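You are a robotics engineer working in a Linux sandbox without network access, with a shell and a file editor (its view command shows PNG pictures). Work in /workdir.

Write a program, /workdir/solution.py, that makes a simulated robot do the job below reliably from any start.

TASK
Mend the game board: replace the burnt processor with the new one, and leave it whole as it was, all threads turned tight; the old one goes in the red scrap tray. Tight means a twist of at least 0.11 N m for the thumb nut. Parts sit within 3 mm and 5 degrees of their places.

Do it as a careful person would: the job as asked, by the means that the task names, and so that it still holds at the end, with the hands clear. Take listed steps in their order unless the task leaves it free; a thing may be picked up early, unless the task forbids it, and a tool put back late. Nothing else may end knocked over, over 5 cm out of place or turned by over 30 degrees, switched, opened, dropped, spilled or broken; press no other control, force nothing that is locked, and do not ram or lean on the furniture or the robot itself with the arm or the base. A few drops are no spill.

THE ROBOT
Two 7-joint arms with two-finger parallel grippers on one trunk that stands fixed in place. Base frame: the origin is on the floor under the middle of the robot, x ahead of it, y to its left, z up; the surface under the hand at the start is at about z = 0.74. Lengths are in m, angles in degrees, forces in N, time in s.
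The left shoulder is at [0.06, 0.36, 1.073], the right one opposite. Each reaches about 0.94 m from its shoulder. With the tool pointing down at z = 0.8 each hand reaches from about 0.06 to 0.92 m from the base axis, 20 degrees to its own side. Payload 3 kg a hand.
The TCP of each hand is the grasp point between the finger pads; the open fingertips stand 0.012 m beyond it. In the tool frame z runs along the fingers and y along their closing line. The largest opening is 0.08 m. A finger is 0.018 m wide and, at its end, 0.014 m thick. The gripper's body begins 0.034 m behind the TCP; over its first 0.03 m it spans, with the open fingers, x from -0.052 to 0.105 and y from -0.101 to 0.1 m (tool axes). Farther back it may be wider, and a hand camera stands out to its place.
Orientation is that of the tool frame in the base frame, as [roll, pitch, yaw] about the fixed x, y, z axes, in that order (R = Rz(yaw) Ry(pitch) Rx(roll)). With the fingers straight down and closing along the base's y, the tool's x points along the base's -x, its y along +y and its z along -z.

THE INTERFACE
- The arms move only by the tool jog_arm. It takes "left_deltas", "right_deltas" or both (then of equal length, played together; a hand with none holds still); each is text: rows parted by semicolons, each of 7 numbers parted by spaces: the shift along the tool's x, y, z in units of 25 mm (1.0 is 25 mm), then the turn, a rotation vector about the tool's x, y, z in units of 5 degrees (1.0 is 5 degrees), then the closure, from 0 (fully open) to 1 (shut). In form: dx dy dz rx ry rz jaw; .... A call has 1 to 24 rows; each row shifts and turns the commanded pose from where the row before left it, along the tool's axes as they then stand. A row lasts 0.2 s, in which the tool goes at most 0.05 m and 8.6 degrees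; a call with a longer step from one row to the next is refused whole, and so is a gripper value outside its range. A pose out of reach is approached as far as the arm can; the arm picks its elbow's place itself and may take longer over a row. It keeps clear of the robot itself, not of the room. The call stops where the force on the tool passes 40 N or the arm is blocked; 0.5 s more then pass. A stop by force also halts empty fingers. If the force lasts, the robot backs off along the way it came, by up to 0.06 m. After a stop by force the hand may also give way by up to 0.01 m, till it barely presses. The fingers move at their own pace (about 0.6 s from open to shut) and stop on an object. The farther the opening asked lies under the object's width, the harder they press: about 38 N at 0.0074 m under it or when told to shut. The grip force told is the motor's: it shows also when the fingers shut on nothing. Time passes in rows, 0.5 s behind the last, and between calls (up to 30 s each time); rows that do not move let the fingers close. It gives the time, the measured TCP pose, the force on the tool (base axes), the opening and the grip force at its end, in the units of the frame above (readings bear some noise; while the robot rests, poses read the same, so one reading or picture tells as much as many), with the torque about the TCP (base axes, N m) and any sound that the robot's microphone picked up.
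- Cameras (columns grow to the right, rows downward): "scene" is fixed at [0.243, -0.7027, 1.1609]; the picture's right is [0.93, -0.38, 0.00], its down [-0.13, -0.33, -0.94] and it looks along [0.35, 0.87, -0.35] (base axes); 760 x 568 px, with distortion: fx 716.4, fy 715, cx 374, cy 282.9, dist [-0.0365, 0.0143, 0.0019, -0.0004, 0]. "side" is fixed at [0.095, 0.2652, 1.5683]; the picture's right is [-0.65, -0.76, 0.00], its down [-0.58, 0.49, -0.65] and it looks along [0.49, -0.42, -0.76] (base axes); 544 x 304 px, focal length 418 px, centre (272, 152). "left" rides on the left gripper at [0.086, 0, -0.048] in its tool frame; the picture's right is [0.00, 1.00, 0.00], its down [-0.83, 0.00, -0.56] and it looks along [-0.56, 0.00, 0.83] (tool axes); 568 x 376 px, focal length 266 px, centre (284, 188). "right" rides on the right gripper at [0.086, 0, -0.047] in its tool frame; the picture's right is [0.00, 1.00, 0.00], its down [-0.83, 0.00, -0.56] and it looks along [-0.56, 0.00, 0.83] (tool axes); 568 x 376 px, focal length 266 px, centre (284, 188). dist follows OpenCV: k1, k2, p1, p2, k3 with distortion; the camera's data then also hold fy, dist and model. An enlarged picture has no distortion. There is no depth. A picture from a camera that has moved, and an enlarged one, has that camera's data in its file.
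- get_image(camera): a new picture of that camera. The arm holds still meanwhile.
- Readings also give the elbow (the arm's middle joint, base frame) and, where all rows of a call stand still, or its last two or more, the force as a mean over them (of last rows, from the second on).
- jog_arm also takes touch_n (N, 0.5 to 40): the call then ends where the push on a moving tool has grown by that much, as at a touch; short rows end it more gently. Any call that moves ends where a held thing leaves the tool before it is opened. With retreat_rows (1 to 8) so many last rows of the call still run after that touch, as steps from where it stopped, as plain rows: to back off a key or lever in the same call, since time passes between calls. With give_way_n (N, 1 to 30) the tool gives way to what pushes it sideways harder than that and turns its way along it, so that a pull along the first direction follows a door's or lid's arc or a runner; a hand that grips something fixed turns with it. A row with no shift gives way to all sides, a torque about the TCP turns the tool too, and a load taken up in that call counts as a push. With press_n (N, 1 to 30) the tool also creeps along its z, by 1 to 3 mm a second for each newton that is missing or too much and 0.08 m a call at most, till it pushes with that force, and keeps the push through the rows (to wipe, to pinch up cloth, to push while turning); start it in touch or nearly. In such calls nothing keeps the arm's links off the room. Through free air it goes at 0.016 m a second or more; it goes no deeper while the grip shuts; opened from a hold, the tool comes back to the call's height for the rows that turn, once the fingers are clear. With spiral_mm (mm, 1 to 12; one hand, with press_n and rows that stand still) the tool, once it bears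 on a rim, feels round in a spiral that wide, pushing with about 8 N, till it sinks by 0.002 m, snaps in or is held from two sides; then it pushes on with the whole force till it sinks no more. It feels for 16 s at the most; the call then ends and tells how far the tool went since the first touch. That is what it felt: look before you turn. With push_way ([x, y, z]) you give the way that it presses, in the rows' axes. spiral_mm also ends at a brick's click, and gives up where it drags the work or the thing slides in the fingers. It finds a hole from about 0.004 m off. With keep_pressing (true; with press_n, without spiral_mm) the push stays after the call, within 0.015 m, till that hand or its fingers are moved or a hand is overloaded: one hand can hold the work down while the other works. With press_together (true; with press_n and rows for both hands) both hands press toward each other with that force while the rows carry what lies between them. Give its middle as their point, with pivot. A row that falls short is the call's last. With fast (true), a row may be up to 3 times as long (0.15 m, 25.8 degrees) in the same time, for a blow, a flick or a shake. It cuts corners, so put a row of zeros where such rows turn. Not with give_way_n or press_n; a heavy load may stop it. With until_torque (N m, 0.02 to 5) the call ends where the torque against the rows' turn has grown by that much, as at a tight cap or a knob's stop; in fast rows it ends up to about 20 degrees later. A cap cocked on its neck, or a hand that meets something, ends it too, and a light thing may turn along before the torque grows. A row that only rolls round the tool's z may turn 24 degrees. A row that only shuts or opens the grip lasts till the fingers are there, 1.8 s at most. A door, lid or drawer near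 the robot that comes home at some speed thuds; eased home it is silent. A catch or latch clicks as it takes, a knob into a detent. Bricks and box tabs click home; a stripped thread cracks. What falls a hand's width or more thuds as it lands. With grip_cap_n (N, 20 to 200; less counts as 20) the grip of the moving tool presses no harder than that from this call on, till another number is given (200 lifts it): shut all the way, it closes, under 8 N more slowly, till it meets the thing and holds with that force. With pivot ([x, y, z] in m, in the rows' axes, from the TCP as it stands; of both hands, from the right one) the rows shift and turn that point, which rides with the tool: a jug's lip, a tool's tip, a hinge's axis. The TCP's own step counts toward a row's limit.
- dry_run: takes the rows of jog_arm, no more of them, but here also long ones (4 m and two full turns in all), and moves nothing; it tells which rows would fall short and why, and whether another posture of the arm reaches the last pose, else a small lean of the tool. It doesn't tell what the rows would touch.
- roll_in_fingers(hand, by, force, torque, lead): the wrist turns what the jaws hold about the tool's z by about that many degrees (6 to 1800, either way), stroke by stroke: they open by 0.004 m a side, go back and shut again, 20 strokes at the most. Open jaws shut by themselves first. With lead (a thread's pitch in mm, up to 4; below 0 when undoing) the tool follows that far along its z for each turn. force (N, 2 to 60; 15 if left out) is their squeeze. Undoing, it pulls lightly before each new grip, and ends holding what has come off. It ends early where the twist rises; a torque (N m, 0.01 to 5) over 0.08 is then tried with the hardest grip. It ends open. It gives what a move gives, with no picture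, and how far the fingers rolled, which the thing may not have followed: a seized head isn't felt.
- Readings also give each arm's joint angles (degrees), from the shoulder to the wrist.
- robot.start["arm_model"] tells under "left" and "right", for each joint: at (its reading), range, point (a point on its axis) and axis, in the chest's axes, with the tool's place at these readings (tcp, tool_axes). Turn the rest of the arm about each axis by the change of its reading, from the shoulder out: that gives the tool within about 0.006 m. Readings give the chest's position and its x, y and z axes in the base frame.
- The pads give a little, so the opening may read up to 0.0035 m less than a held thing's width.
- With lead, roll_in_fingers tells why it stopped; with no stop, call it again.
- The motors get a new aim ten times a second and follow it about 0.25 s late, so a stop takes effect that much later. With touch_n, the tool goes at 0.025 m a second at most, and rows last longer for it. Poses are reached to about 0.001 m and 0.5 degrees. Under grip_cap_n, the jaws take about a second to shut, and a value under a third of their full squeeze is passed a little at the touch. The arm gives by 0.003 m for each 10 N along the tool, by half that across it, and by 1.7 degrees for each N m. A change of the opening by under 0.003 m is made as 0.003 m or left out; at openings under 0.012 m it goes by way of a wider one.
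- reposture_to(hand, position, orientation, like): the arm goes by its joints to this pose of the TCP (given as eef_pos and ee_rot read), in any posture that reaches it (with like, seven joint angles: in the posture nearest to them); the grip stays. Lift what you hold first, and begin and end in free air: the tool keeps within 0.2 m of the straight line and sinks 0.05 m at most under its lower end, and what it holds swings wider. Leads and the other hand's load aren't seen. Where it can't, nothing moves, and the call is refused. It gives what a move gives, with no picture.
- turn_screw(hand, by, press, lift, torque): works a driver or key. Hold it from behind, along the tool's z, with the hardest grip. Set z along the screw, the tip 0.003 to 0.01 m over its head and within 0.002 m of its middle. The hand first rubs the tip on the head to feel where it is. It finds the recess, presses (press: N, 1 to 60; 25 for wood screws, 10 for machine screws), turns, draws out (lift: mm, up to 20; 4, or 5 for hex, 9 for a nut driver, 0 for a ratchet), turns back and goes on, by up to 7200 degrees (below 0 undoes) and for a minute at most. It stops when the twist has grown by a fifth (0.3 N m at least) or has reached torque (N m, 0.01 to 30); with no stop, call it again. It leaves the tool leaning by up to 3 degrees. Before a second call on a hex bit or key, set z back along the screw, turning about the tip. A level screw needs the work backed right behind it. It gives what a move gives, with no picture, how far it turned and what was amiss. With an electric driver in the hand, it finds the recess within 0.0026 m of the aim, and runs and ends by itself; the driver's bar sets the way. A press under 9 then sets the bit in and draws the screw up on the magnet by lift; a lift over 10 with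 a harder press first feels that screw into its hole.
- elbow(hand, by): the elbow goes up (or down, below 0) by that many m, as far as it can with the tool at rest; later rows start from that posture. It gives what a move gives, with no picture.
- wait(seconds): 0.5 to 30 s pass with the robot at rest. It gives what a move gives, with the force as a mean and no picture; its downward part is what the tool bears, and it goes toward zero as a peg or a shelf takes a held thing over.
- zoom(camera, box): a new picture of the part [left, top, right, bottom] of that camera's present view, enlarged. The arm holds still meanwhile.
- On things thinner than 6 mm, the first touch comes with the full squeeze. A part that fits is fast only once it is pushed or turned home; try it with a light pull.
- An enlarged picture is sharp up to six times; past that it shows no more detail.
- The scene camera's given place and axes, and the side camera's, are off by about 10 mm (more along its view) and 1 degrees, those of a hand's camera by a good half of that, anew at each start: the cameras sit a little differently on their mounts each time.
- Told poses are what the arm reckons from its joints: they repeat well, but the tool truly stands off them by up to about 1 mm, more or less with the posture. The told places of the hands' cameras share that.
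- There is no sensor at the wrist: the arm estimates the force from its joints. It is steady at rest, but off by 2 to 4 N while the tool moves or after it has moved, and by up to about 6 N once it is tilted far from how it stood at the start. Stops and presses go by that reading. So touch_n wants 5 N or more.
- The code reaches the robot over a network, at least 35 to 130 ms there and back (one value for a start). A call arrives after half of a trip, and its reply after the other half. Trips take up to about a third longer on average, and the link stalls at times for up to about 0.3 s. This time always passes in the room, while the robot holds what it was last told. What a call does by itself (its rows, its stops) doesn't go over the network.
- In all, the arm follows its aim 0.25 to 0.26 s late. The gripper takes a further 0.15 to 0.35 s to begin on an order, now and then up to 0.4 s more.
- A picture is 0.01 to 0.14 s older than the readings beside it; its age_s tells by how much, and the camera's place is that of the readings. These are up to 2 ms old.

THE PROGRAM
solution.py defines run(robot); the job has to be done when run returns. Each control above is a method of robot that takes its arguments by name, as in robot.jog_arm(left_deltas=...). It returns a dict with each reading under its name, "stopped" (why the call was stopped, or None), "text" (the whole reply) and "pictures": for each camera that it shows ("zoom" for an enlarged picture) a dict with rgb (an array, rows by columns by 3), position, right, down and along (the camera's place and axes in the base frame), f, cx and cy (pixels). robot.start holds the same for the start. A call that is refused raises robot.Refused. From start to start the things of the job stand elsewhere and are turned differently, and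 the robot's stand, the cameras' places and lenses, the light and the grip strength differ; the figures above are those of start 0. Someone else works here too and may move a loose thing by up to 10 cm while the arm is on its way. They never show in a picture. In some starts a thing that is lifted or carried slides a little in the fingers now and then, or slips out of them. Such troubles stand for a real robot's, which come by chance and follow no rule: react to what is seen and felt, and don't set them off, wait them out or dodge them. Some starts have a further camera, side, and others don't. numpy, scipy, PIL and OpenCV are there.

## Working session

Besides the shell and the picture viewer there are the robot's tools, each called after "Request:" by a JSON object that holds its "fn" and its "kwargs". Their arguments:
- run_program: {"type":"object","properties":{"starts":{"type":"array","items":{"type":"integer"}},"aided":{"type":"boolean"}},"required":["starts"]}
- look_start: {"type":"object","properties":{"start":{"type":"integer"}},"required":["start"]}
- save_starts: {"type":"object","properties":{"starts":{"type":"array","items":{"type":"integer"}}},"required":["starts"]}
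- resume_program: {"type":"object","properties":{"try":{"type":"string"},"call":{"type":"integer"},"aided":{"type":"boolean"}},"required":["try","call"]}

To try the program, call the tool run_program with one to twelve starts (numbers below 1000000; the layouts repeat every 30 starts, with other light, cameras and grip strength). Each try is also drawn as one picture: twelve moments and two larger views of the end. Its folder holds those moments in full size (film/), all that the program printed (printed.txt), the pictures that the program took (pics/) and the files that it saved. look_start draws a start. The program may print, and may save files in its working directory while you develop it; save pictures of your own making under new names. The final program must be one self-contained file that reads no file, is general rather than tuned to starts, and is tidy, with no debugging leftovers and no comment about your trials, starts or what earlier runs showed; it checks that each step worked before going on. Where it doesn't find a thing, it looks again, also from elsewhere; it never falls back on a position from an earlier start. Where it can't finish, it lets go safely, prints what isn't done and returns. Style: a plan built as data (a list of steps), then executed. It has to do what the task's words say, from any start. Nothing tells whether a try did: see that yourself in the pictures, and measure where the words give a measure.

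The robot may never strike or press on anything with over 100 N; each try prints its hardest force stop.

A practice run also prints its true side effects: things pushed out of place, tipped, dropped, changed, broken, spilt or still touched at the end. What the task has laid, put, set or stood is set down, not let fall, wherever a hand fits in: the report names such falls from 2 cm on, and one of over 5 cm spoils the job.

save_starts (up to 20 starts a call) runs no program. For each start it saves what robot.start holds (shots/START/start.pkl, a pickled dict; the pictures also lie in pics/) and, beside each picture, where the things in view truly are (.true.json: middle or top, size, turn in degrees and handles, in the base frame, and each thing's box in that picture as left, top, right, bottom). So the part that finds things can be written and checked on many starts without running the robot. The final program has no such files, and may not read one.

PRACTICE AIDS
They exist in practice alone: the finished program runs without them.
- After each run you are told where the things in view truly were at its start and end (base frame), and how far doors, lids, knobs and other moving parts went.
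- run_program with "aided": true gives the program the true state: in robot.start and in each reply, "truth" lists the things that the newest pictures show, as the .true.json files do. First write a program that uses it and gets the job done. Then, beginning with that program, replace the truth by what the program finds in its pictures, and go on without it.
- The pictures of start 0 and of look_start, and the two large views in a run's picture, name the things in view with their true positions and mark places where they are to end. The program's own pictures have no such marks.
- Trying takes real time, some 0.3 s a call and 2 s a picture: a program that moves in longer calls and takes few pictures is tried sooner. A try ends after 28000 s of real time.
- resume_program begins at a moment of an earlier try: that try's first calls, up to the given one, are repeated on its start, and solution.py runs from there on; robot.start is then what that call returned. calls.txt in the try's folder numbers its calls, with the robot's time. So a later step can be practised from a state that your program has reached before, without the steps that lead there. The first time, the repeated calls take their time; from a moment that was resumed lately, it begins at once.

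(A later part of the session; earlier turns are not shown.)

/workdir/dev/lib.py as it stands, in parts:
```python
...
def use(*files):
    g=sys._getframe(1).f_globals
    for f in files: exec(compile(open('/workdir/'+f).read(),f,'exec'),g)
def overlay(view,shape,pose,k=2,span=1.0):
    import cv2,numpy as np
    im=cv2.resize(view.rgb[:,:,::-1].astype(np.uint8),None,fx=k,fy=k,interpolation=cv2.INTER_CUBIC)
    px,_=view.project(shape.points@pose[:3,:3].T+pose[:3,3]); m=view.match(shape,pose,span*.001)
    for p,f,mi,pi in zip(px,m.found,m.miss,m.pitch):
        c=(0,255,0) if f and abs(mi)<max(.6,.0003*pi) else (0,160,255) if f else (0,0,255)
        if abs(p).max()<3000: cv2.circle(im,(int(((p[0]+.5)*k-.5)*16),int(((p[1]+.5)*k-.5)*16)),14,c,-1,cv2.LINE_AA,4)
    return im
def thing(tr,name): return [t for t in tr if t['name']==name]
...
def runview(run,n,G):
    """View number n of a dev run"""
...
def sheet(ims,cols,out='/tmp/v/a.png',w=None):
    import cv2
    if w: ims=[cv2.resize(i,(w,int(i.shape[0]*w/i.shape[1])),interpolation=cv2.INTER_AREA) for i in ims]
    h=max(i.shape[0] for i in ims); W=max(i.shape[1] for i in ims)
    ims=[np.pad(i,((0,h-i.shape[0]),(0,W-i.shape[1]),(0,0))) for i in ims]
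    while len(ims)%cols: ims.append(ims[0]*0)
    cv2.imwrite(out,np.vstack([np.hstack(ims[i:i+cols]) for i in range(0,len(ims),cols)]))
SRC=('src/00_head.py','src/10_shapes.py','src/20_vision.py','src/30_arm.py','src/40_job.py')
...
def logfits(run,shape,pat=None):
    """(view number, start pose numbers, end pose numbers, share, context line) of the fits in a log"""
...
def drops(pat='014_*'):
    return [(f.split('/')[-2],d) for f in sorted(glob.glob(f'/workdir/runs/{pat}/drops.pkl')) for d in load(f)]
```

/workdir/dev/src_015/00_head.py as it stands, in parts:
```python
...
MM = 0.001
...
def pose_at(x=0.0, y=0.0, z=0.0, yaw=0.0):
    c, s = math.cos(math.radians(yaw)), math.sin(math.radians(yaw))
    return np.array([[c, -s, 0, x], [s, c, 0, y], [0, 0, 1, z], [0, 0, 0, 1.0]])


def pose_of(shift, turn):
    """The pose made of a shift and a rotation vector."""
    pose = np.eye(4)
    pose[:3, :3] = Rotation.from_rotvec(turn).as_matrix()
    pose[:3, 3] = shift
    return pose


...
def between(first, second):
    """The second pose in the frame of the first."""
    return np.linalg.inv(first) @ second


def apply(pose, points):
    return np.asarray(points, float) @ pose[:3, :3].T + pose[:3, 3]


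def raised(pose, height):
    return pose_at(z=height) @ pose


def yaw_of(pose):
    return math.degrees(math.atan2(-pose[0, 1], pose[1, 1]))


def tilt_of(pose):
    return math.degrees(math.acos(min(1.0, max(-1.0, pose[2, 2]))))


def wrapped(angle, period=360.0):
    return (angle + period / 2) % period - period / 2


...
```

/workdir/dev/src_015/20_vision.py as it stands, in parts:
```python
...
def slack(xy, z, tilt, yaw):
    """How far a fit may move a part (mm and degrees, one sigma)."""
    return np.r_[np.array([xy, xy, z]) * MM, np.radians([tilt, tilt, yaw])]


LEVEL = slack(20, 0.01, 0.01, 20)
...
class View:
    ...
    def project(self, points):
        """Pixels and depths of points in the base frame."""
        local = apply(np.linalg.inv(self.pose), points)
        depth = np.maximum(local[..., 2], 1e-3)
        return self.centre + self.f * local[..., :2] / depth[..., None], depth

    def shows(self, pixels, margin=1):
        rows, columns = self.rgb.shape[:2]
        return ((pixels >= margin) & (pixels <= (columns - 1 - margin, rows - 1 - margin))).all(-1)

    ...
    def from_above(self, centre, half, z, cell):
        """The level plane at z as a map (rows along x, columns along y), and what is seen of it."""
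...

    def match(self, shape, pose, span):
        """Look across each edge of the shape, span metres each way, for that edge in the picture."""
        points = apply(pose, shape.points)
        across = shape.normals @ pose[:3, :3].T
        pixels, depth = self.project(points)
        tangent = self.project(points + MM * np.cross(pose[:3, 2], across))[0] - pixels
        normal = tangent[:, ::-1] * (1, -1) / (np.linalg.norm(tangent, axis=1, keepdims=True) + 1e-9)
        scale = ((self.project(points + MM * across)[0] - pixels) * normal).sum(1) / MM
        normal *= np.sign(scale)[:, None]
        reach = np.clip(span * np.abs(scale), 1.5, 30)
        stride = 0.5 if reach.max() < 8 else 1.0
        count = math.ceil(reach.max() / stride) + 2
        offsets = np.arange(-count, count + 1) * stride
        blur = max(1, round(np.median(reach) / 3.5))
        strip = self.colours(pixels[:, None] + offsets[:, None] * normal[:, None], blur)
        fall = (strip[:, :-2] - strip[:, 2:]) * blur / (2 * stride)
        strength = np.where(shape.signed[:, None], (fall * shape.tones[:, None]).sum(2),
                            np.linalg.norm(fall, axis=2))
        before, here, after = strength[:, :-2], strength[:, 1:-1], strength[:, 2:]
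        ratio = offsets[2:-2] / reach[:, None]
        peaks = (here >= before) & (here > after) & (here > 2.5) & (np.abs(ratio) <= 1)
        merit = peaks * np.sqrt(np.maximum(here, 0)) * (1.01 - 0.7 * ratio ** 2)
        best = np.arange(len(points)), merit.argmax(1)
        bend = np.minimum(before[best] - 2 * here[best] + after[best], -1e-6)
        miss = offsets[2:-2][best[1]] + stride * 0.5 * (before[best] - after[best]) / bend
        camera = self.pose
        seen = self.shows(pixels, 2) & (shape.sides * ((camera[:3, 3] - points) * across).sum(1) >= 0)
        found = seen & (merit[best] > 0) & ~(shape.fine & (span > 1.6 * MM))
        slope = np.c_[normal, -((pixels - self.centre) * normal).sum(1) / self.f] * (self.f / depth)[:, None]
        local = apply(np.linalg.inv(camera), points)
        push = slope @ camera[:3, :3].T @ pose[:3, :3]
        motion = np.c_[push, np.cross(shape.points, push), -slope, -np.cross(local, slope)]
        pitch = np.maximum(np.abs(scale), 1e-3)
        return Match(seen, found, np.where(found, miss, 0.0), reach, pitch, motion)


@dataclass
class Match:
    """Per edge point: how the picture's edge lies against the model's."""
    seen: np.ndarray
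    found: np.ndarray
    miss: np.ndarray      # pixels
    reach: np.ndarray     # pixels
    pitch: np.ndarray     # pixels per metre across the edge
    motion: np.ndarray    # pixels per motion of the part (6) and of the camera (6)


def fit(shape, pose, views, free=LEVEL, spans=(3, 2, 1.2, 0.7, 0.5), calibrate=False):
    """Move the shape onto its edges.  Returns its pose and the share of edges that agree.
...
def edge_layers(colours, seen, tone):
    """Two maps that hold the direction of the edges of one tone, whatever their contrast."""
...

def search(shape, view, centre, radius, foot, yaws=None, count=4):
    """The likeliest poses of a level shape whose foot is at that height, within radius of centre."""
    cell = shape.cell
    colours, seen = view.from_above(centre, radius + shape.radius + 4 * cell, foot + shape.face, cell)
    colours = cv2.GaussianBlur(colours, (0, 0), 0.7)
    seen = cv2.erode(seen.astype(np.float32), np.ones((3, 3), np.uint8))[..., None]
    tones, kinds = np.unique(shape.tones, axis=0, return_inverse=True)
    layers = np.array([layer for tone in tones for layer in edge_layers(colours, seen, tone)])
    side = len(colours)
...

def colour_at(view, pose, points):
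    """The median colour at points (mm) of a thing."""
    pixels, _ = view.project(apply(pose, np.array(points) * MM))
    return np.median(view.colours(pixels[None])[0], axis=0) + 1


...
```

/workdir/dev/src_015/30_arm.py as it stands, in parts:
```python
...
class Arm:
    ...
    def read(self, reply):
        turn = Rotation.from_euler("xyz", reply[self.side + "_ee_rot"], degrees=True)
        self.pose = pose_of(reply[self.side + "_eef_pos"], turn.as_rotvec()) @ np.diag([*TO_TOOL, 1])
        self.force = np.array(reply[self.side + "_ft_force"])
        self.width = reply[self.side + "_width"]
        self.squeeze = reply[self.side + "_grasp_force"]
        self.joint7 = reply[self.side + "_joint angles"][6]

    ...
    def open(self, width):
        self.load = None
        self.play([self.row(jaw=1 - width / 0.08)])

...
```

View /tmp/v/a.png

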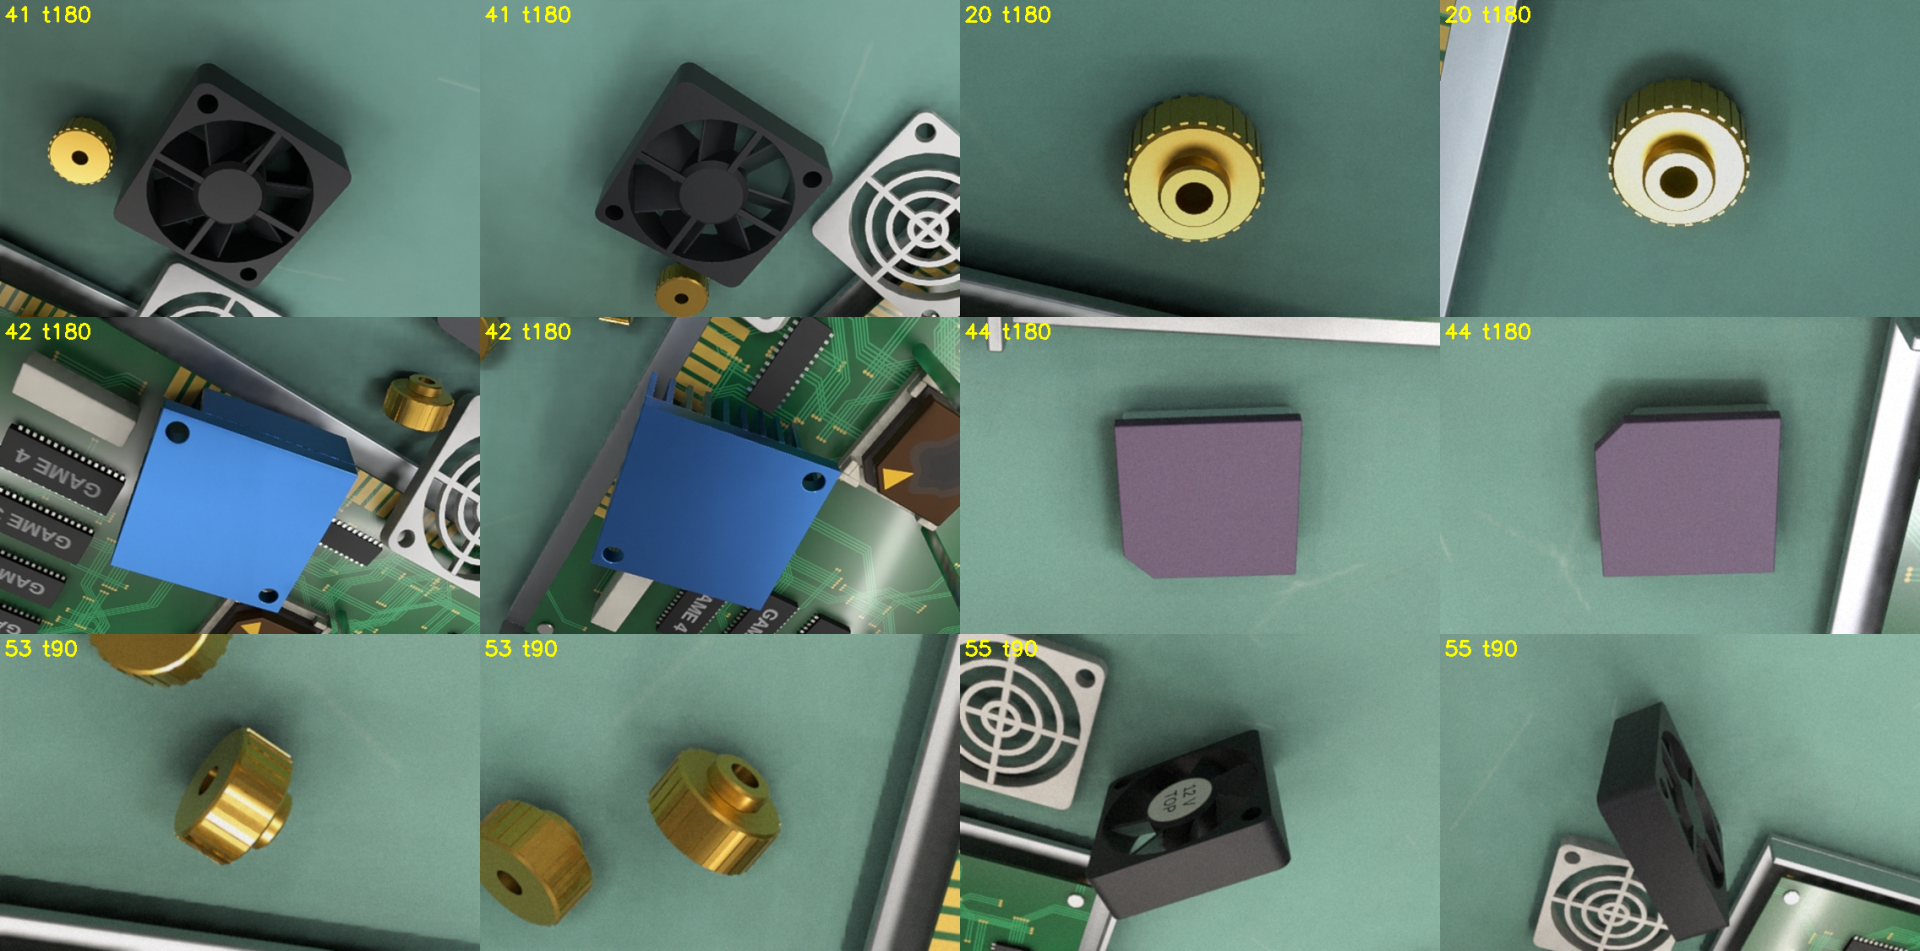

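```bash
cd /workdir; cat > src/10_shapes.py <<'E'


# --------------------------------------------------------------------------
# Models of the parts, in millimetres, with z = 0 at the foot.  An edge point
# is its place, the normals of the two faces that meet there, its tone and
# when it shows.
# --------------------------------------------------------------------------

# Tones: what the inside of an edge has more of than the outside.
LIGHT = np.array([0.58, 0.58, 0.58])
DARK = -LIGHT
GOLD = np.array([0.62, 0.15, -0.77])
BLUE = np.array([0.10, 0.45, 0.89])
RED = np.array([0.72, -0.56, -0.41])
GREEN = np.array([-0.55, 0.80, -0.25])
GREY = -GREEN
ANY = np.zeros(3)

# An edge shows when the camera sees its first face alone, its second face alone, or both.
FIRST, SECOND, BOTH = 1, 2, 4


def square(dx, dy, x=0.0, y=0.0):
    return [(x + i * dx / 2, y + j * dy / 2) for i, j in ((-1, -1), (1, -1), (1, 1), (-1, 1))]


def cut_square(half, cut):
    return [(cut - half, -half), (half, -half), (half, half), (-half, half), (-half, cut - half)]


def ring(radius, gap, x=0.0, y=0.0):
    count = 4 * max(3, round(math.pi * radius / gap / 2))
    radius /= math.cos(math.pi / count)
    return [(x + radius * math.cos(a), y + radius * math.sin(a)) for a in np.arange(count) * 2 * math.pi / count]


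def outward(start, end):
    run = np.subtract(end, start)
    return np.array([run[1], -run[0], 0]) / np.linalg.norm(run)


def spread(start, end, gap):
    count = max(1, round(math.dist(start, end) / gap))
    return [np.add(start, np.subtract(end, start) * (i + 0.5) / count) for i in range(count)]


def line(start, end, z, tone, gap, when=FIRST | BOTH):
    """An edge of a face that looks up, with the inside on its left."""
    return [(*point, z, 0, 0, 1, *outward(start, end), *tone, when) for point in spread(start, end, gap)]


def outline(corners, z, tone, gap=3, when=FIRST | BOTH):
    return [point for start, end in zip(corners, corners[1:] + corners[:1])
            for point in line(start, end, z, tone, gap, when)]


def underside(edges):
    return [(*point[:5], -1, *point[6:]) for point in edges]


def sides(corners, foot, top, tone, gap=3):
    """The silhouette that the upright faces of a prism make."""
    edges = outline(corners, top, tone, gap, SECOND) + underside(outline(corners, foot, tone, gap, SECOND))
    for i, corner in enumerate(corners):
        faces = (*outward(corners[i - 1], corner), *outward(corner, corners[(i + 1) % len(corners)]))
        edges += [(*corner, *z, *faces, *tone, FIRST | SECOND) for z in spread([foot], [top], gap)]
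    return edges


def block(corners, foot, top, tone, gap):
    """The silhouette of a block of one colour."""
    return outline(corners, top, tone, gap, FIRST) + sides(corners, foot, top, tone, gap)


class Shape:
    """Edge points of a thing.  Its face, at that height, is searched for on a grid of cells."""

    def __init__(self, edges, face, cell, period, fine=()):
        self.fine = np.arange(len(edges) + len(fine)) >= len(edges)
        edges = np.array([*edges, *fine], float)
        self.points, self.first, self.second = edges[:, :3] * MM, edges[:, 3:6], edges[:, 6:9]
        self.tones, self.when = edges[:, 9:12], edges[:, 12].astype(int)
        self.tangents = np.cross(self.first, self.second)
        self.radius = np.hypot(*self.points[:, :2].T).max()
        self.height = self.points[:, 2].max()
        self.face, self.cell, self.period = face * MM, cell * MM, period

    def seen_from(self, eye, pose):
        """The edge points that show, and a short step along each with the inside on its left."""
        sight = apply(np.linalg.inv(pose), eye) - self.points
        first, second = ((normals * sight).sum(1) > 0 for normals in (self.first, self.second))
        shown = np.flatnonzero(self.when & np.array([0, FIRST, SECOND, BOTH])[first + 2 * second])
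        return shown, np.where(first[shown, None], MM, -MM) * self.tangents[shown] @ pose[:3, :3].T

    def middle(self, pose):
        return apply(pose, (0, 0, self.height / 2))


STUDS = ((-20, 20), (20, -20))
FRAME = [(x + 3.5 * math.cos(a), y + 3.5 * math.sin(a))
         for i, (x, y) in enumerate(square(43, 43)) for a in np.radians(180 + 90 * i + np.array([0, 45, 90]))]


def stud_holes(z):
    return [point for x, y in STUDS for point in outline(ring(2.75, 1, x, y), z, DARK)]


def board_edges():
    edges = outline(square(135.8, 212.3, 0, -20), 14, GREEN, 4) + outline(square(9.7, 96.1, -63.2, -19.4), 14, GOLD, 2.2)
    chips = [(15.2, 34.4, x, -82.2) for x in (-24, -2, 20, 42)]
    chips += [(23.6, 14.3, -22, 64), (29.6, 14.3, 20, 64), (10.4, 25.6, -46, 0), (10.4, 21.6, 48, -2)]
    for chip in chips:
        edges += outline(square(*chip), 15.2, GREY)
    for x, y in square(124, 200, 0, -20):
        edges += outline(ring(2.65, 1.5, x, y), 15.5, LIGHT)
    return edges + block(square(9, 30, -48, -86), 14, 23, LIGHT, 3)


def connector_edges():
    return [point for y in -66.22 + 4.46 * np.arange(22)
            for point in line((-67, y - 1.2), (-59, y - 1.2), 14, GOLD, 4)
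            + line((-59, y + 1.2), (-67, y + 1.2), 14, GOLD, 4)]


def guard_edges():
    def face(z, rings_z):
        rings = outline(ring(22.5, 2), z, DARK)
        for outer, inner in ((17.65, 15.8), (11.7, 9.85), (5.7, 3.85)):
            rings += outline(ring(outer, 2), rings_z, LIGHT) + outline(ring(inner, 2), rings_z, DARK)
        rings = [point for point in rings if min(map(abs, point[:2])) > 1.6]
        return outline(FRAME, z, LIGHT, 2) + rings + stud_holes(z)

    return face(6, 6) + underside(face(0, 4.5))


def fan_edges():
    top = outline(FRAME, 15, ANY, 2) + outline(ring(23.4, 2), 15, DARK) + outline(ring(9.55, 1), 14.5, LIGHT)
    below = outline(FRAME, 0, ANY, 2) + outline(ring(23.4, 2), 0, ANY) + outline(ring(8.6, 1.5), 0, ANY)
    return top + stud_holes(15) + underside(below + stud_holes(0)) + sides(FRAME, 0, 15, DARK, 2)


def sink_edges():
    edges = underside(outline(square(50, 50), 0, ANY, 4, SECOND) + outline(square(50, 50), 0, BLUE, 2) + stud_holes(0))
    for i in range(11):
        x, low, high = 4.85 * (i - 5), -16 if i > 8 else -25, 16 if i < 2 else 25
        edges += line((x + 0.75, low), (x + 0.75, high), 20, BLUE if i < 10 else ANY, 5)
        edges += line((x - 0.75, high), (x - 0.75, low), 20, BLUE if i > 0 else ANY, 5)
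        edges += 4 * line((x - 0.5, low), (x + 0.5, low), 20, ANY, 1)
        edges += 4 * line((x + 0.5, high), (x - 0.5, high), 20, ANY, 1)
    return edges + line((25, -16), (25, 25), 20, ANY, 3, SECOND) + line((-25, 16), (-25, -25), 20, ANY, 3, SECOND)


def processor_edges():
    lid, base = cut_square(13.5, 5.7), cut_square(15, 6.2)
    return (outline(lid, 8, ANY, 1.5) + outline([(-12, -7.4), (-7.4, -12), (-4.2, -4.2)], 8, GOLD, 0.6)
            + underside(outline(base, 0, DARK, 4, SECOND) + outline(base, 0, ANY, 1.5)) + outline(lid, 8, ANY, 4, SECOND))


def nut_edges():
    top = outline(ring(2.3, 0.4), 11, DARK) + outline(ring(8.1, 1.2), 11, GOLD)
    below = outline(ring(2.3, 0.4), 0, DARK) + outline(ring(4.2, 1), 0, ANY) + outline(ring(8.1, 1.2), 3, GOLD)
    return top + underside(below) + sides(ring(8.38, 1.5), 3, 11, GOLD, 1.5)


def tray_edges():
    walls = [point for point in block(square(96, 100), 0, 16, RED, 4)
             if point[0] < 47.9 or abs(point[1]) > 36 or point[2] < 16]
    return walls + line((48, -35), (48, 35), 30, RED, 4, FIRST)


BOARD = Shape(board_edges(), 15, 2.5, 360, connector_edges())
GUARD = Shape(guard_edges(), 6, 1, 180)
FAN = Shape(fan_edges(), 15, 1, 180)
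SINK = Shape(sink_edges(), 20, 1, 180)
PROCESSOR = Shape(processor_edges(), 8, 0.8, 360)
NUT = Shape(nut_edges(), 11, 0.7, 0)
TRAY = Shape(tray_edges(), 8, 3, 360)
E
python3 - <<'E'
import re
p='/workdir/src/20_vision.py'; s=open(p).read()
a=s.index("    def match(self, shape, pose, span):"); b=s.index("@dataclass\nclass Match")
s=s[:a]+'''    def match(self, shape, pose, span):
        """Look across each edge of the shape, span metres each way, for that edge in the picture."""
        camera = self.pose
        shown, steps = shape.seen_from(camera[:3, 3], pose)
        points, tones = apply(pose, shape.points[shown]), shape.tones[shown]
        pixels, depth = self.project(points)
        normal = unit((self.project(points + steps)[0] - pixels)[:, ::-1] * (-1, 1))
        pitch = self.f / depth
        reach = np.clip(span * pitch, 1.5, 30)
        stride = 0.5 if reach.max() < 8 else 1.0
        count = math.ceil(reach.max() / stride) + 2
        offsets = np.arange(-count, count + 1) * stride
        blur = max(1, round(np.median(reach) / 3.5))
        strip = self.colours(pixels[:, None] + offsets[:, None] * normal[:, None], blur)
        fall = (strip[:, :-2] - strip[:, 2:]) * blur / (2 * stride)
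        strength = np.where(tones.any(1)[:, None], (fall * tones[:, None]).sum(2), np.linalg.norm(fall, axis=2))
        before, here, after = strength[:, :-2], strength[:, 1:-1], strength[:, 2:]
        ratio = offsets[2:-2] / reach[:, None]
        peaks = (here >= before) & (here > after) & (here > 2.5) & (np.abs(ratio) <= 1)
        merit = peaks * np.sqrt(np.maximum(here, 0)) * (1.01 - 0.7 * ratio ** 2)
        best = np.arange(len(points)), merit.argmax(1)
        bend = np.minimum(before[best] - 2 * here[best] + after[best], -1e-6)
        miss = offsets[2:-2][best[1]] + stride * 0.5 * (before[best] - after[best]) / bend
        seen = self.shows(pixels, 2)
        found = seen & (merit[best] > 0) & ~(shape.fine[shown] & (span > 1.6 * MM))
        slope = np.c_[normal, -((pixels - self.centre) * normal).sum(1) / self.f] * pitch[:, None]
        local = apply(np.linalg.inv(camera), points)
        push = slope @ camera[:3, :3].T @ pose[:3, :3]
        motion = np.c_[push, np.cross(shape.points[shown], push), -slope, -np.cross(local, slope)]
        return Match(seen, found, np.where(found, miss, 0.0), reach, pitch, motion)


'''+s[b:]
s=s.replace("    pitch: np.ndarray     # pixels per metre across the edge","    pitch: np.ndarray     # pixels per metre")
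a=s.index("def search(shape"); b=s.index("def colour_at")
s=s[:a]+'''def search(shape, view, centre, radius, turns, cell):
    """Scores and poses of the shape, the likeliest first.

    Each of the turns, a pose of the shape about the centre, is shifted over the level plane up to radius.
    """
    colours, seen = view.from_above(centre, radius + shape.radius + 4 * cell, centre[2], cell)
    colours = cv2.GaussianBlur(colours, (0, 0), 0.7)
    seen = cv2.erode(seen.astype(np.float32), np.ones((3, 3), np.uint8))[..., None]
    tones, kinds = np.unique(shape.tones, axis=0, return_inverse=True)
    layers = np.array([layer for tone in tones for layer in edge_layers(colours, seen, tone)])
    side = len(colours)
    padded = (fft.next_fast_len(side, real=True),) * 2
    spectra = fft.rfft2(layers, padded)
    shifts = (np.arange(side) - side // 2) * cell
    inside = np.hypot(shifts[:, None], shifts) <= radius
    lens = view.pose[:3, 3] - centre
    peaks = []
    for turn in turns:
        shown, steps = shape.seen_from(lens, turn)
        shown, steps = shown[~shape.fine[shown]], steps[~shape.fine[shown]]
        sights = apply(turn, shape.points[shown]) - lens + [0 * steps, steps]
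        here, ahead = lens[:2] - sights[..., :2] * lens[2] / sights[..., 2:]
        (row, column), (x, y) = np.round(here / cell).astype(int).T, unit((ahead - here)[:, ::-1] * (1, -1)).T
        signed, layer = shape.tones[shown].any(1), 2 * kinds.ravel()[shown]
        stencil = np.zeros((len(layers), *padded), np.float32)
        np.add.at(stencil, (layer, row, column), np.where(signed, x, x * x - y * y) / len(row))
        np.add.at(stencil, (layer + 1, row, column), np.where(signed, y, 2 * x * y) / len(row))
        score = inside * fft.irfft2((spectra * fft.rfft2(stencil).conj()).sum(0), padded)[:side, :side]
        tops = np.argwhere((score == cv2.dilate(score, np.ones((7, 7)))) & (score > max(0.1, 0.6 * score.max())))
        peaks += [(score[i, j], pose_at(*centre + np.array([shifts[i], shifts[j], 0])) @ turn) for i, j in tops]
    return sorted(peaks, key=lambda peak: -peak[0])


def distinct(shape, peaks, count, degrees=180):
    """The first few of the scored poses that differ in place, or by that much in their turn."""
    def alike(first, second):
        turn = between(first, second)
        return (math.dist(shape.middle(first), shape.middle(second)) < 0.3 * shape.radius + 4 * MM
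                and max(tilt_of(turn), abs(wrapped(yaw_of(turn), shape.period or 1))) <= degrees)

    kept = []
    for score, pose in peaks[:3000]:
        if len(kept) < count and not any(alike(pose, other) for _, other in kept):
            kept.append((score, pose))
    return kept


def spins(shape, cell):
    count = max(1, round(math.radians(shape.period) * shape.radius / (2.5 * cell)))
    return np.arange(count) * shape.period / count


def search_level(shape, view, centre, radius, foot, yaws=None, count=4):
    """The likeliest poses of an upright shape whose foot is at that height."""
    turns = [pose_at(z=-shape.face, yaw=yaw) for yaw in (spins(shape, shape.cell) if yaws is None else yaws)]
    return distinct(shape, search(shape, view, np.r_[centre, foot + shape.face], radius, turns, shape.cell), count)


def search_any_way(shape, view, centre, radius, cell):
    """Like search, for a shape that lies any way up, with what shows of it level with the centre."""
    turns = []
    for tilt in np.linspace(0, math.pi, 9):
        for way in np.linspace(0, 2 * math.pi, max(1, round(16 * math.sin(tilt))), endpoint=False):
            for yaw in spins(shape, cell):
                turn = pose_of(0, (tilt * math.cos(way), tilt * math.sin(way), 0)) @ pose_at(yaw=yaw)
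                shown, _ = shape.seen_from(view.pose[:3, 3] - centre, turn)
                turns.append(pose_at(*-apply(turn, shape.points[shown].mean(0))) @ turn)
    return search(shape, view, centre, radius, turns, cell)


def find(shape, view, centre, radius, foot, free=LEVEL, yaws=None, count=4):
    """Poses of the upright shape near centre, each with its share of agreeing edges, the best first."""
    spans = [k * shape.cell / MM for k in (2.5, 2, 1.4, 1)] + [1.2, 0.8]
    candidates = search_level(shape, view, centre, radius, foot, yaws, count)
    fits = [fit(shape, pose, [view], free, spans) for score, pose in candidates
            if score > max(0.24, 0.7 * candidates[0][0])]
    return sorted(fits, key=lambda found: -found[1])


'''+s[b:]
open(p,'w').write(s)
p='/workdir/src/00_head.py'; s=open(p).read()
s=s.replace('''def raised(pose''','''def unit(vectors):
    return vectors / (np.linalg.norm(vectors, axis=-1, keepdims=True) + 1e-12)


def raised(pose''')
open(p,'w').write(s)
p='/workdir/dev/lib.py'; s=open(p).read()
s=s.replace("px,_=view.project(shape.points@pose[:3,:3].T+pose[:3,3]); m=","sh,_=shape.seen_from(view.pose[:3,3],pose); px,_=view.project(shape.points[sh]@pose[:3,:3].T+pose[:3,3]); m=")
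open(p,'w').write(s)
E
cd dev; cat > t25.py <<'E'
# regression: old vs new fits on run 015 examine/check_hold fits
from lib import *
use(*SRC[:3])
for nm in ('NUT','GUARD','FAN','SINK','PROCESSOR'):
    rows=[]
    for s in (13,14,15,16,17,20,21,23):
        run='015_start%d'%s
        for n,a,b,share,ctx in logfits(run,nm,'examine'):
            v=runview(run,n,globals()); P=pose_at(*np.array(a[:3])*MM,a[3])
            p,sh=fit(globals()[nm],P,[v],slack(1,.7,.3,1),(2,1.4,1,.7,.5,.4))
            rows.append([share,sh,*(p[:3,3]*1e3-b[:3])])
    r=np.array(rows); print(nm,len(r),'old share min/med',r[:,0].min(),np.median(r[:,0]),'new',r[:,1].min().round(2),np.median(r[:,1]).round(2),'dpos mean',r[:,2:].mean(0),'max',abs(r[:,2:]).max(0))
E
time python3 t25.py
```

```text
NUT 34 old share min/med 0.45 0.66 new 0.44 0.64 dpos mean [-0.01  0.   -0.  ] max [0.31 0.2  0.32]
GUARD 40 old share min/med 0.92 0.97 new 0.91 0.97 dpos mean [ 0.02 -0.   -0.01] max [0.1  0.11 0.11]
FAN 44 old share min/med 0.01 0.975 new 0.02 0.97 dpos mean [-0.06  0.01  0.08] max [0.21 0.24 0.23]
SINK 40 old share min/med 0.92 0.985 new 0.93 0.98 dpos mean [-0.    0.01 -0.02] max [0.16 0.1  0.18]
PROCESSOR 46 old share min/med 0.72 0.91 new 0.74 0.94 dpos mean [-0.02  0.04  0.09] max [0.22 0.26 0.49]
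real	0m7.227s
user	0m7.171s
sys	0m0.156s
```

```bash
cd /workdir/dev; cat > t26.py <<'E'
# local any-way finder on the drop data
from lib import *
use(*SRC[:3])
SH={'nut':NUT,'guard':GUARD,'fan':FAN,'sink':SINK,'processor':PROCESSOR}
LOOSE=slack(20,20,20,20)
def make_out(shape,view,centre):
    cell=max(shape.cell,shape.radius/24)
    peaks=search_any_way(shape,view,centre,0.012+0.2*shape.radius,cell)
    k=cell/MM
    fits=[fit(shape,pose,[view],LOOSE,(3*k,2.5*k,2*k,1.5*k,k,1,0.7)) for _,pose in distinct(shape,peaks,10,20)]
    return sorted(fits,key=lambda f:-f[1])
if __name__=='__main__':
  rng=np.random.default_rng(0); ims=[]; res={}
  for i,(run,d) in enumerate(drops()):
    kind=d['name'].split()[-1]
    if kind not in sys.argv[1].split(',') and str(i) not in sys.argv[1].split(','): continue
    shape=SH[kind]; t=d['t']; c=np.array(t['centre']); t0=time.time()
    vs=[runview(run,z,globals()) for w,z in d['views']]
    top=c+(0,0,0.003+(t['foot_top_z'][1]-t['foot_top_z'][0])*0.3)
    hyp=[]; own=[]
    for v in vs:
        ray=top-v.pose[:3,3]; ctr=top+ray/ray[2]*rng.uniform(-.007,.007)+[*rng.uniform(-.003,.003,2),0]
        f=make_out(shape,v,ctr); hyp+=f[:3]; own.append("%.2f/t%.0f"%(f[0][1],tilt_of(f[0][0])))
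    J=sorted([fit(shape,p,vs,LOOSE,(4,3,2,1.4,1,.7,.5)) for p,_ in hyp],key=lambda f:-f[1])
    p,s=J[0]; alt=[q for q in J if tilt_of(between(p,q[0]))>20]
    e=(shape.middle(p)-c)*1e3; res[i]=p
    ok=np.linalg.norm(e)<3 and abs(tilt_of(p)-t['tilt'])<8
    print(i,kind,'true t%d'%t['tilt'],'got t%.0f'%tilt_of(p),'e',e.round(1),'share %.2f'%s,'alt %.2f'%alt[0][1] if alt else '',own,'%.0fs'%(time.time()-t0),'' if ok else 'BAD')
    if not ok or len(sys.argv)>2: ims+=[overlay(v,shape,p,1) for v in vs]
  if ims: sheet(ims[:24],6,w=320)
E
(python3 t26.py nut,guard > /tmp/o1.txt &  python3 t26.py fan,sink,processor > /tmp/o2.txt; wait); cat /tmp/o1.txt /tmp/o2.txt
```

```text
0 nut true t0 got t1 e [-0.4 -0.2  0.8] share 0.72  ['0.88/t3', '0.91/t1', '0.92/t4'] 1s 
1 nut true t0 got t4 e [-0.5  0.4  0.7] share 0.47 alt 0.24 ['0.34/t103', '0.89/t4', '0.94/t4'] 1s 
2 guard true t166 got t166 e [ 0.2  0.6 -0.1] share 0.79 alt 0.62 ['0.76/t166', '0.97/t165', '0.80/t167'] 5s 
7 nut true t0 got t2 e [0.4 0.4 1.1] share 0.66  ['0.88/t1', '0.95/t4', '0.93/t4'] 1s 
8 nut true t0 got t2 e [-0.1  0.7  0.6] share 0.62  ['0.89/t5', '0.88/t4', '0.85/t4'] 1s 
9 guard true t0 got t0 e [ 0.1 -0.2  0.1] share 1.00 alt 0.64 ['1.00/t0', '1.00/t0', '1.00/t0'] 5s 
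12 nut true t0 got t2 e [-0.   0.1  1.3] share 0.65  ['0.90/t4', '0.93/t3', '0.92/t4'] 1s 
13 nut true t0 got t1 e [0.4 0.5 1.1] share 0.70  ['0.93/t4', '0.87/t3', '0.93/t4'] 1s 
14 guard true t175 got t175 e [-0.2  0.1  0.9] share 0.77 alt 0.63 ['0.83/t175', '0.92/t174', '0.61/t5'] 5s 
19 nut true t0 got t2 e [ 0.7 -1.2  0.9] share 0.61  ['0.91/t0', '0.92/t3', '0.93/t3'] 1s 
20 nut true t180 got t179 e [ 0.8 -1.3  0.6] share 0.68 alt 0.38 ['0.96/t180', '0.91/t178', '0.86/t178'] 1s 
21 guard true t19 got t19 e [ 0.7 -0.6  0.2] share 0.76 alt 0.20 ['0.97/t19', '0.35/t26', '0.99/t19'] 5s 
26 nut true t0 got t1 e [-0.7 -0.3  0.9] share 0.71  ['0.86/t0', '0.90/t4', '0.93/t4'] 1s 
27 nut true t0 got t1 e [-0.1  0.3  0.5] share 0.65 alt 0.31 ['0.61/t31', '0.87/t4', '0.88/t4'] 1s 
28 guard true t160 got t161 e [-0.6 -0.4 -0.1] share 0.76  ['0.97/t160', '0.70/t161', '0.46/t163'] 4s 
33 nut true t0 got t0 e [-0.4  0.4  0.7] share 0.74  ['0.93/t1', '0.92/t4', '0.92/t3'] 1s 
34 nut true t90 got t90 e [-0.2  0.6  0.7] share 0.74 alt 0.30 ['0.62/t39', '0.80/t89', '0.82/t90'] 1s 
35 guard true t154 got t154 e [0.7 0.6 0.7] share 0.73 alt 0.28 ['0.92/t153', '0.38/t19', '0.65/t154'] 5s 
38 nut true t0 got t4 e [0.6 0.6 0.8] share 0.64  ['0.93/t1', '0.92/t3', '0.93/t4'] 1s 
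39 nut true t90 got t90 e [0.5 3.3 3.4] share 0.36 alt 0.34 ['0.46/t105', '0.70/t91', '0.51/t172'] 1s BAD
40 guard true t0 got t0 e [ 0.2  0.5 -0.1] share 0.68  ['0.97/t0', '1.00/t0', '0.92/t0'] 5s 
45 nut true t180 got t179 e [ 0.2 -0.1  0.8] share 0.67 alt 0.52 ['0.87/t178', '0.90/t176', '0.85/t178'] 1s 
46 nut true t180 got t179 e [ 0.5 -0.1  0.7] share 0.63 alt 0.36 ['0.62/t11', '0.84/t177', '0.75/t179'] 1s 
47 guard true t0 got t0 e [ 0.3  0.4 -0.2] share 0.95  ['0.99/t0', '1.00/t0', '0.86/t0'] 5s 
52 nut true t39 got t40 e [0.9 0.2 0.4] share 0.68  ['0.88/t36', '0.76/t40', '0.70/t39'] 1s 
53 nut true t90 got t90 e [-0.1 -0.2  0.2] share 0.65 alt 0.41 ['0.41/t117', '0.65/t91', '0.49/t169'] 1s 
54 guard true t0 got t0 e [0.3 0.2 0.4] share 1.00  ['1.00/t0', '1.00/t0', '1.00/t0'] 5s 
59 nut true t0 got t1 e [ 0.4 -0.2  1.1] share 0.67  ['0.96/t4', '0.91/t4', '0.94/t3'] 1s 
60 nut true t90 got t90 e [ 0.4 -0.   0.9] share 0.59 alt 0.33 ['0.78/t91', '0.46/t90', '0.52/t27'] 1s 
61 guard true t0 got t0 e [-0.2  0.4  0.2] share 0.90  ['0.99/t0', '1.00/t0', '0.73/t1'] 5s 
66 nut true t0 got t0 e [ 0.9 -0.4  1. ] share 0.54 alt 0.27 ['0.89/t3', '0.89/t1', '0.40/t130'] 1s 
67 nut true t0 got t1 e [-0.1 -0.3  0.9] share 0.73  ['0.87/t2', '0.86/t1', '0.85/t3'] 1s 
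68 guard true t180 got t179 e [ 0.8 -0.2  0.8] share 0.77 alt 0.67 ['0.88/t179', '0.85/t179', '0.83/t179'] 5s 
73 nut true t0 got t3 e [0.2 0.3 0.9] share 0.72  ['0.93/t1', '0.93/t4', '0.93/t3'] 1s 
74 nut true t90 got t158 e [-2.5  0.9  2. ] share 0.38 alt 0.37 ['0.67/t91', '0.43/t60', '0.45/t170'] 1s BAD
75 guard true t162 got t163 e [ 0.  -0.4  0.6] share 0.78 alt 0.49 ['0.95/t161', '0.91/t162', '0.72/t164'] 5s 
3 fan true t30 got t30 e [0.1 0.4 0.6] share 0.94 alt 0.82 ['0.59/t90', '0.95/t30', '0.94/t30'] 5s 
4 sink true t176 got t176 e [-0.8  0.2  0.5] share 0.94 alt 0.36 ['0.96/t175', '0.99/t176', '0.98/t176'] 4s 
5 processor true t7 got t6 e [-0.8  0.1  0.9] share 0.70 alt 0.53 ['0.88/t6', '0.93/t7', '0.69/t7'] 8s 
6 processor true t0 got t1 e [ 0.2 -0.   0.3] share 0.99 alt 0.57 ['0.98/t1', '0.98/t1', '0.99/t2'] 8s 
10 fan true t12 got t12 e [0.2 0.  0.5] share 0.91  ['0.90/t12', '0.91/t12', '0.91/t12'] 5s 
11 sink true t176 got t177 e [ 0.6 -0.4 -0.4] share 0.93 alt 0.37 ['0.94/t176', '0.95/t176', '0.82/t174'] 5s 
15 fan true t90 got t113 e [-8.6  5.6 10.5] share 0.29 alt 0.26 ['0.80/t113', '0.30/t107', '0.37/t71'] 5s BAD
16 sink true t0 got t0 e [-0.5 -0.1  0.4] share 0.91 alt 0.32 ['0.50/t67', '0.88/t0', '0.92/t68'] 4s 
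17 processor true t171 got t175 e [ 0.  -0.1  0.4] share 0.60 alt 0.35 ['0.91/t169', '0.79/t175', '0.77/t67'] 7s 
18 processor true t0 got t1 e [-0.3 -0.2  0.1] share 0.87 alt 0.51 ['0.95/t1', '0.95/t1', '0.94/t1'] 8s 
22 fan true t19 got t19 e [ 0.5 -1.3  0.2] share 0.70 alt 0.53 ['0.93/t19', '0.49/t163', '0.94/t20'] 5s 
23 sink true t11 got t1 e [-5.8 -1.7  7.4] share 0.32 alt 0.28 ['0.71/t117', '0.68/t89', '0.71/t70'] 5s BAD
24 processor true t0 got t174 e [ 1.8 -1.8 -1.8] share 0.66 alt 0.65 ['0.98/t1', '0.98/t1', '0.92/t6'] 8s BAD
25 processor true t27 got t26 e [-0.1 -0.9  0.6] share 0.76 alt 0.57 ['0.89/t26', '0.53/t115', '1.00/t33'] 8s 
29 fan true t20 got t20 e [-0.6  0.1 -0.1] share 0.88 alt 0.77 ['0.87/t20', '0.90/t21', '0.90/t21'] 6s 
30 sink true t19 got t19 e [3.4 1.4 2.4] share 0.64 alt 0.24 ['0.90/t19', '0.64/t89', '0.55/t112'] 5s BAD
31 processor true t0 got t2 e [-0.7  0.1 -0.3] share 0.77 alt 0.67 ['0.86/t3', '0.97/t1', '0.95/t3'] 8s 
32 processor true t0 got t1 e [-0.4  0.6 -0.1] share 0.92 alt 0.57 ['0.93/t1', '0.91/t1', '0.94/t179'] 8s 
36 fan true t2 got t2 e [0.4 0.2 0.1] share 0.91  ['0.91/t2', '0.92/t2', '0.92/t2'] 6s 
37 sink true t21 got t111 e [-4.1 17.8  9.8] share 0.34 alt 0.34 ['0.50/t45', '0.66/t111', '0.47/t107'] 5s BAD
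41 fan true t180 got t180 e [0.5 0.5 0.7] share 0.67 alt 0.61 ['0.90/t180', '0.93/t180', '0.91/t180'] 6s 
42 sink true t180 got t180 e [ 0.5  1.  -0.2] share 0.58 alt 0.28 ['0.97/t180', '0.95/t179', '0.71/t112'] 5s 
43 processor true t0 got t1 e [0.6 0.9 0.2] share 0.61 alt 0.60 ['0.84/t2', '0.91/t178', '0.90/t1'] 8s 
44 processor true t180 got t180 e [ 0.3 -0.5  0.5] share 0.87 alt 0.43 ['0.93/t180', '0.92/t179', '0.93/t179'] 8s 
48 fan true t13 got t13 e [ 0.1 -0.1 -0.1] share 0.92 alt 0.80 ['0.96/t13', '0.97/t13', '0.95/t13'] 5s 
49 sink true t170 got t170 e [ 0.2 -0.1  0. ] share 0.89 alt 0.29 ['0.96/t170', '0.96/t170', '0.68/t108'] 5s 
50 processor true t0 got t1 e [ 0.4  0.4 -0. ] share 0.88 alt 0.66 ['0.89/t0', '0.98/t1', '0.94/t1'] 8s 
51 processor true t178 got t178 e [-0.5  0.7  0.3] share 0.82 alt 0.29 ['0.85/t178', '0.90/t178', '0.81/t173'] 9s 
55 fan true t90 got t115 e [-15.9  -1.5   8.3] share 0.33 alt 0.33 ['0.59/t115', '0.49/t89', '0.50/t72'] 6s BAD
56 sink true t0 got t0 e [ 0.2 -0.1 -0.1] share 0.93 alt 0.32 ['0.40/t71', '1.00/t92', '0.99/t0'] 5s 
57 processor true t180 got t180 e [ 0.2 -0.2  0.5] share 0.86 alt 0.49 ['0.72/t155', '0.86/t180', '0.92/t179'] 9s 
58 processor true t180 got t180 e [-0.4  0.1  0.6] share 0.88  ['0.90/t179', '0.89/t175', '0.91/t180'] 8s 
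62 fan true t0 got t134 e [ -9.  -12.6   4. ] share 0.39 alt 0.36 ['0.51/t135', '0.53/t112', '0.51/t68'] 5s BAD
63 sink true t172 got t172 e [ 0.5 -0.3  0.9] share 0.81 alt 0.29 ['0.96/t172', '0.71/t111', '0.72/t112'] 4s 
64 processor true t0 got t1 e [0.1 0.4 0.2] share 0.85 alt 0.69 ['0.93/t1', '0.91/t1', '0.90/t5'] 8s 
65 processor true t0 got t1 e [-0.6  0.3  0.2] share 0.93 alt 0.52 ['0.96/t179', '0.94/t1', '0.91/t163'] 8s 
69 fan true t0 got t0 e [ 0.4 -0.4  1.3] share 0.97 alt 0.84 ['0.97/t0', '0.98/t0', '0.95/t0'] 5s 
70 sink true t0 got t0 e [-0.3 -0.3  0.4] share 0.98 alt 0.40 ['0.78/t114', '0.51/t89', '0.99/t0'] 4s 
71 processor true t0 got t1 e [0.5 0.1 1. ] share 0.91 alt 0.48 ['0.90/t6', '0.89/t179', '0.92/t4'] 7s 
72 processor true t0 got t1 e [0.6 0.3 0.4] share 0.93 alt 0.59 ['0.99/t179', '0.92/t1', '0.98/t1'] 7s 
76 fan true t19 got t19 e [ 0.2 -0.2  0.1] share 0.92 alt 0.80 ['0.90/t17', '0.97/t19', '0.92/t19'] 5s 
77 sink true t21 got t108 e [-1.7 -3.8 -5.2] share 0.34 alt 0.33 ['0.61/t111', '0.65/t90', '0.66/t113'] 5s BAD
78 processor true t6 got t5 e [-0.2 -0.5  0.6] share 0.84 alt 0.62 ['0.92/t6', '0.91/t23', '0.86/t7'] 8s 
79 processor true t0 got t1 e [-0.4 -0.4  0.6] share 0.82 alt 0.49 ['0.88/t2', '0.93/t1', '0.89/t2'] 8s src/20_vision.py:223: RuntimeWarning: Mean of empty slice.
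  turns.append(pose_at(*-apply(turn, shape.points[shown].mean(0))) @ turn)
numpy/_core/_methods.py:136: RuntimeWarning: invalid value encountered in divide
  ret = um.true_divide(
```

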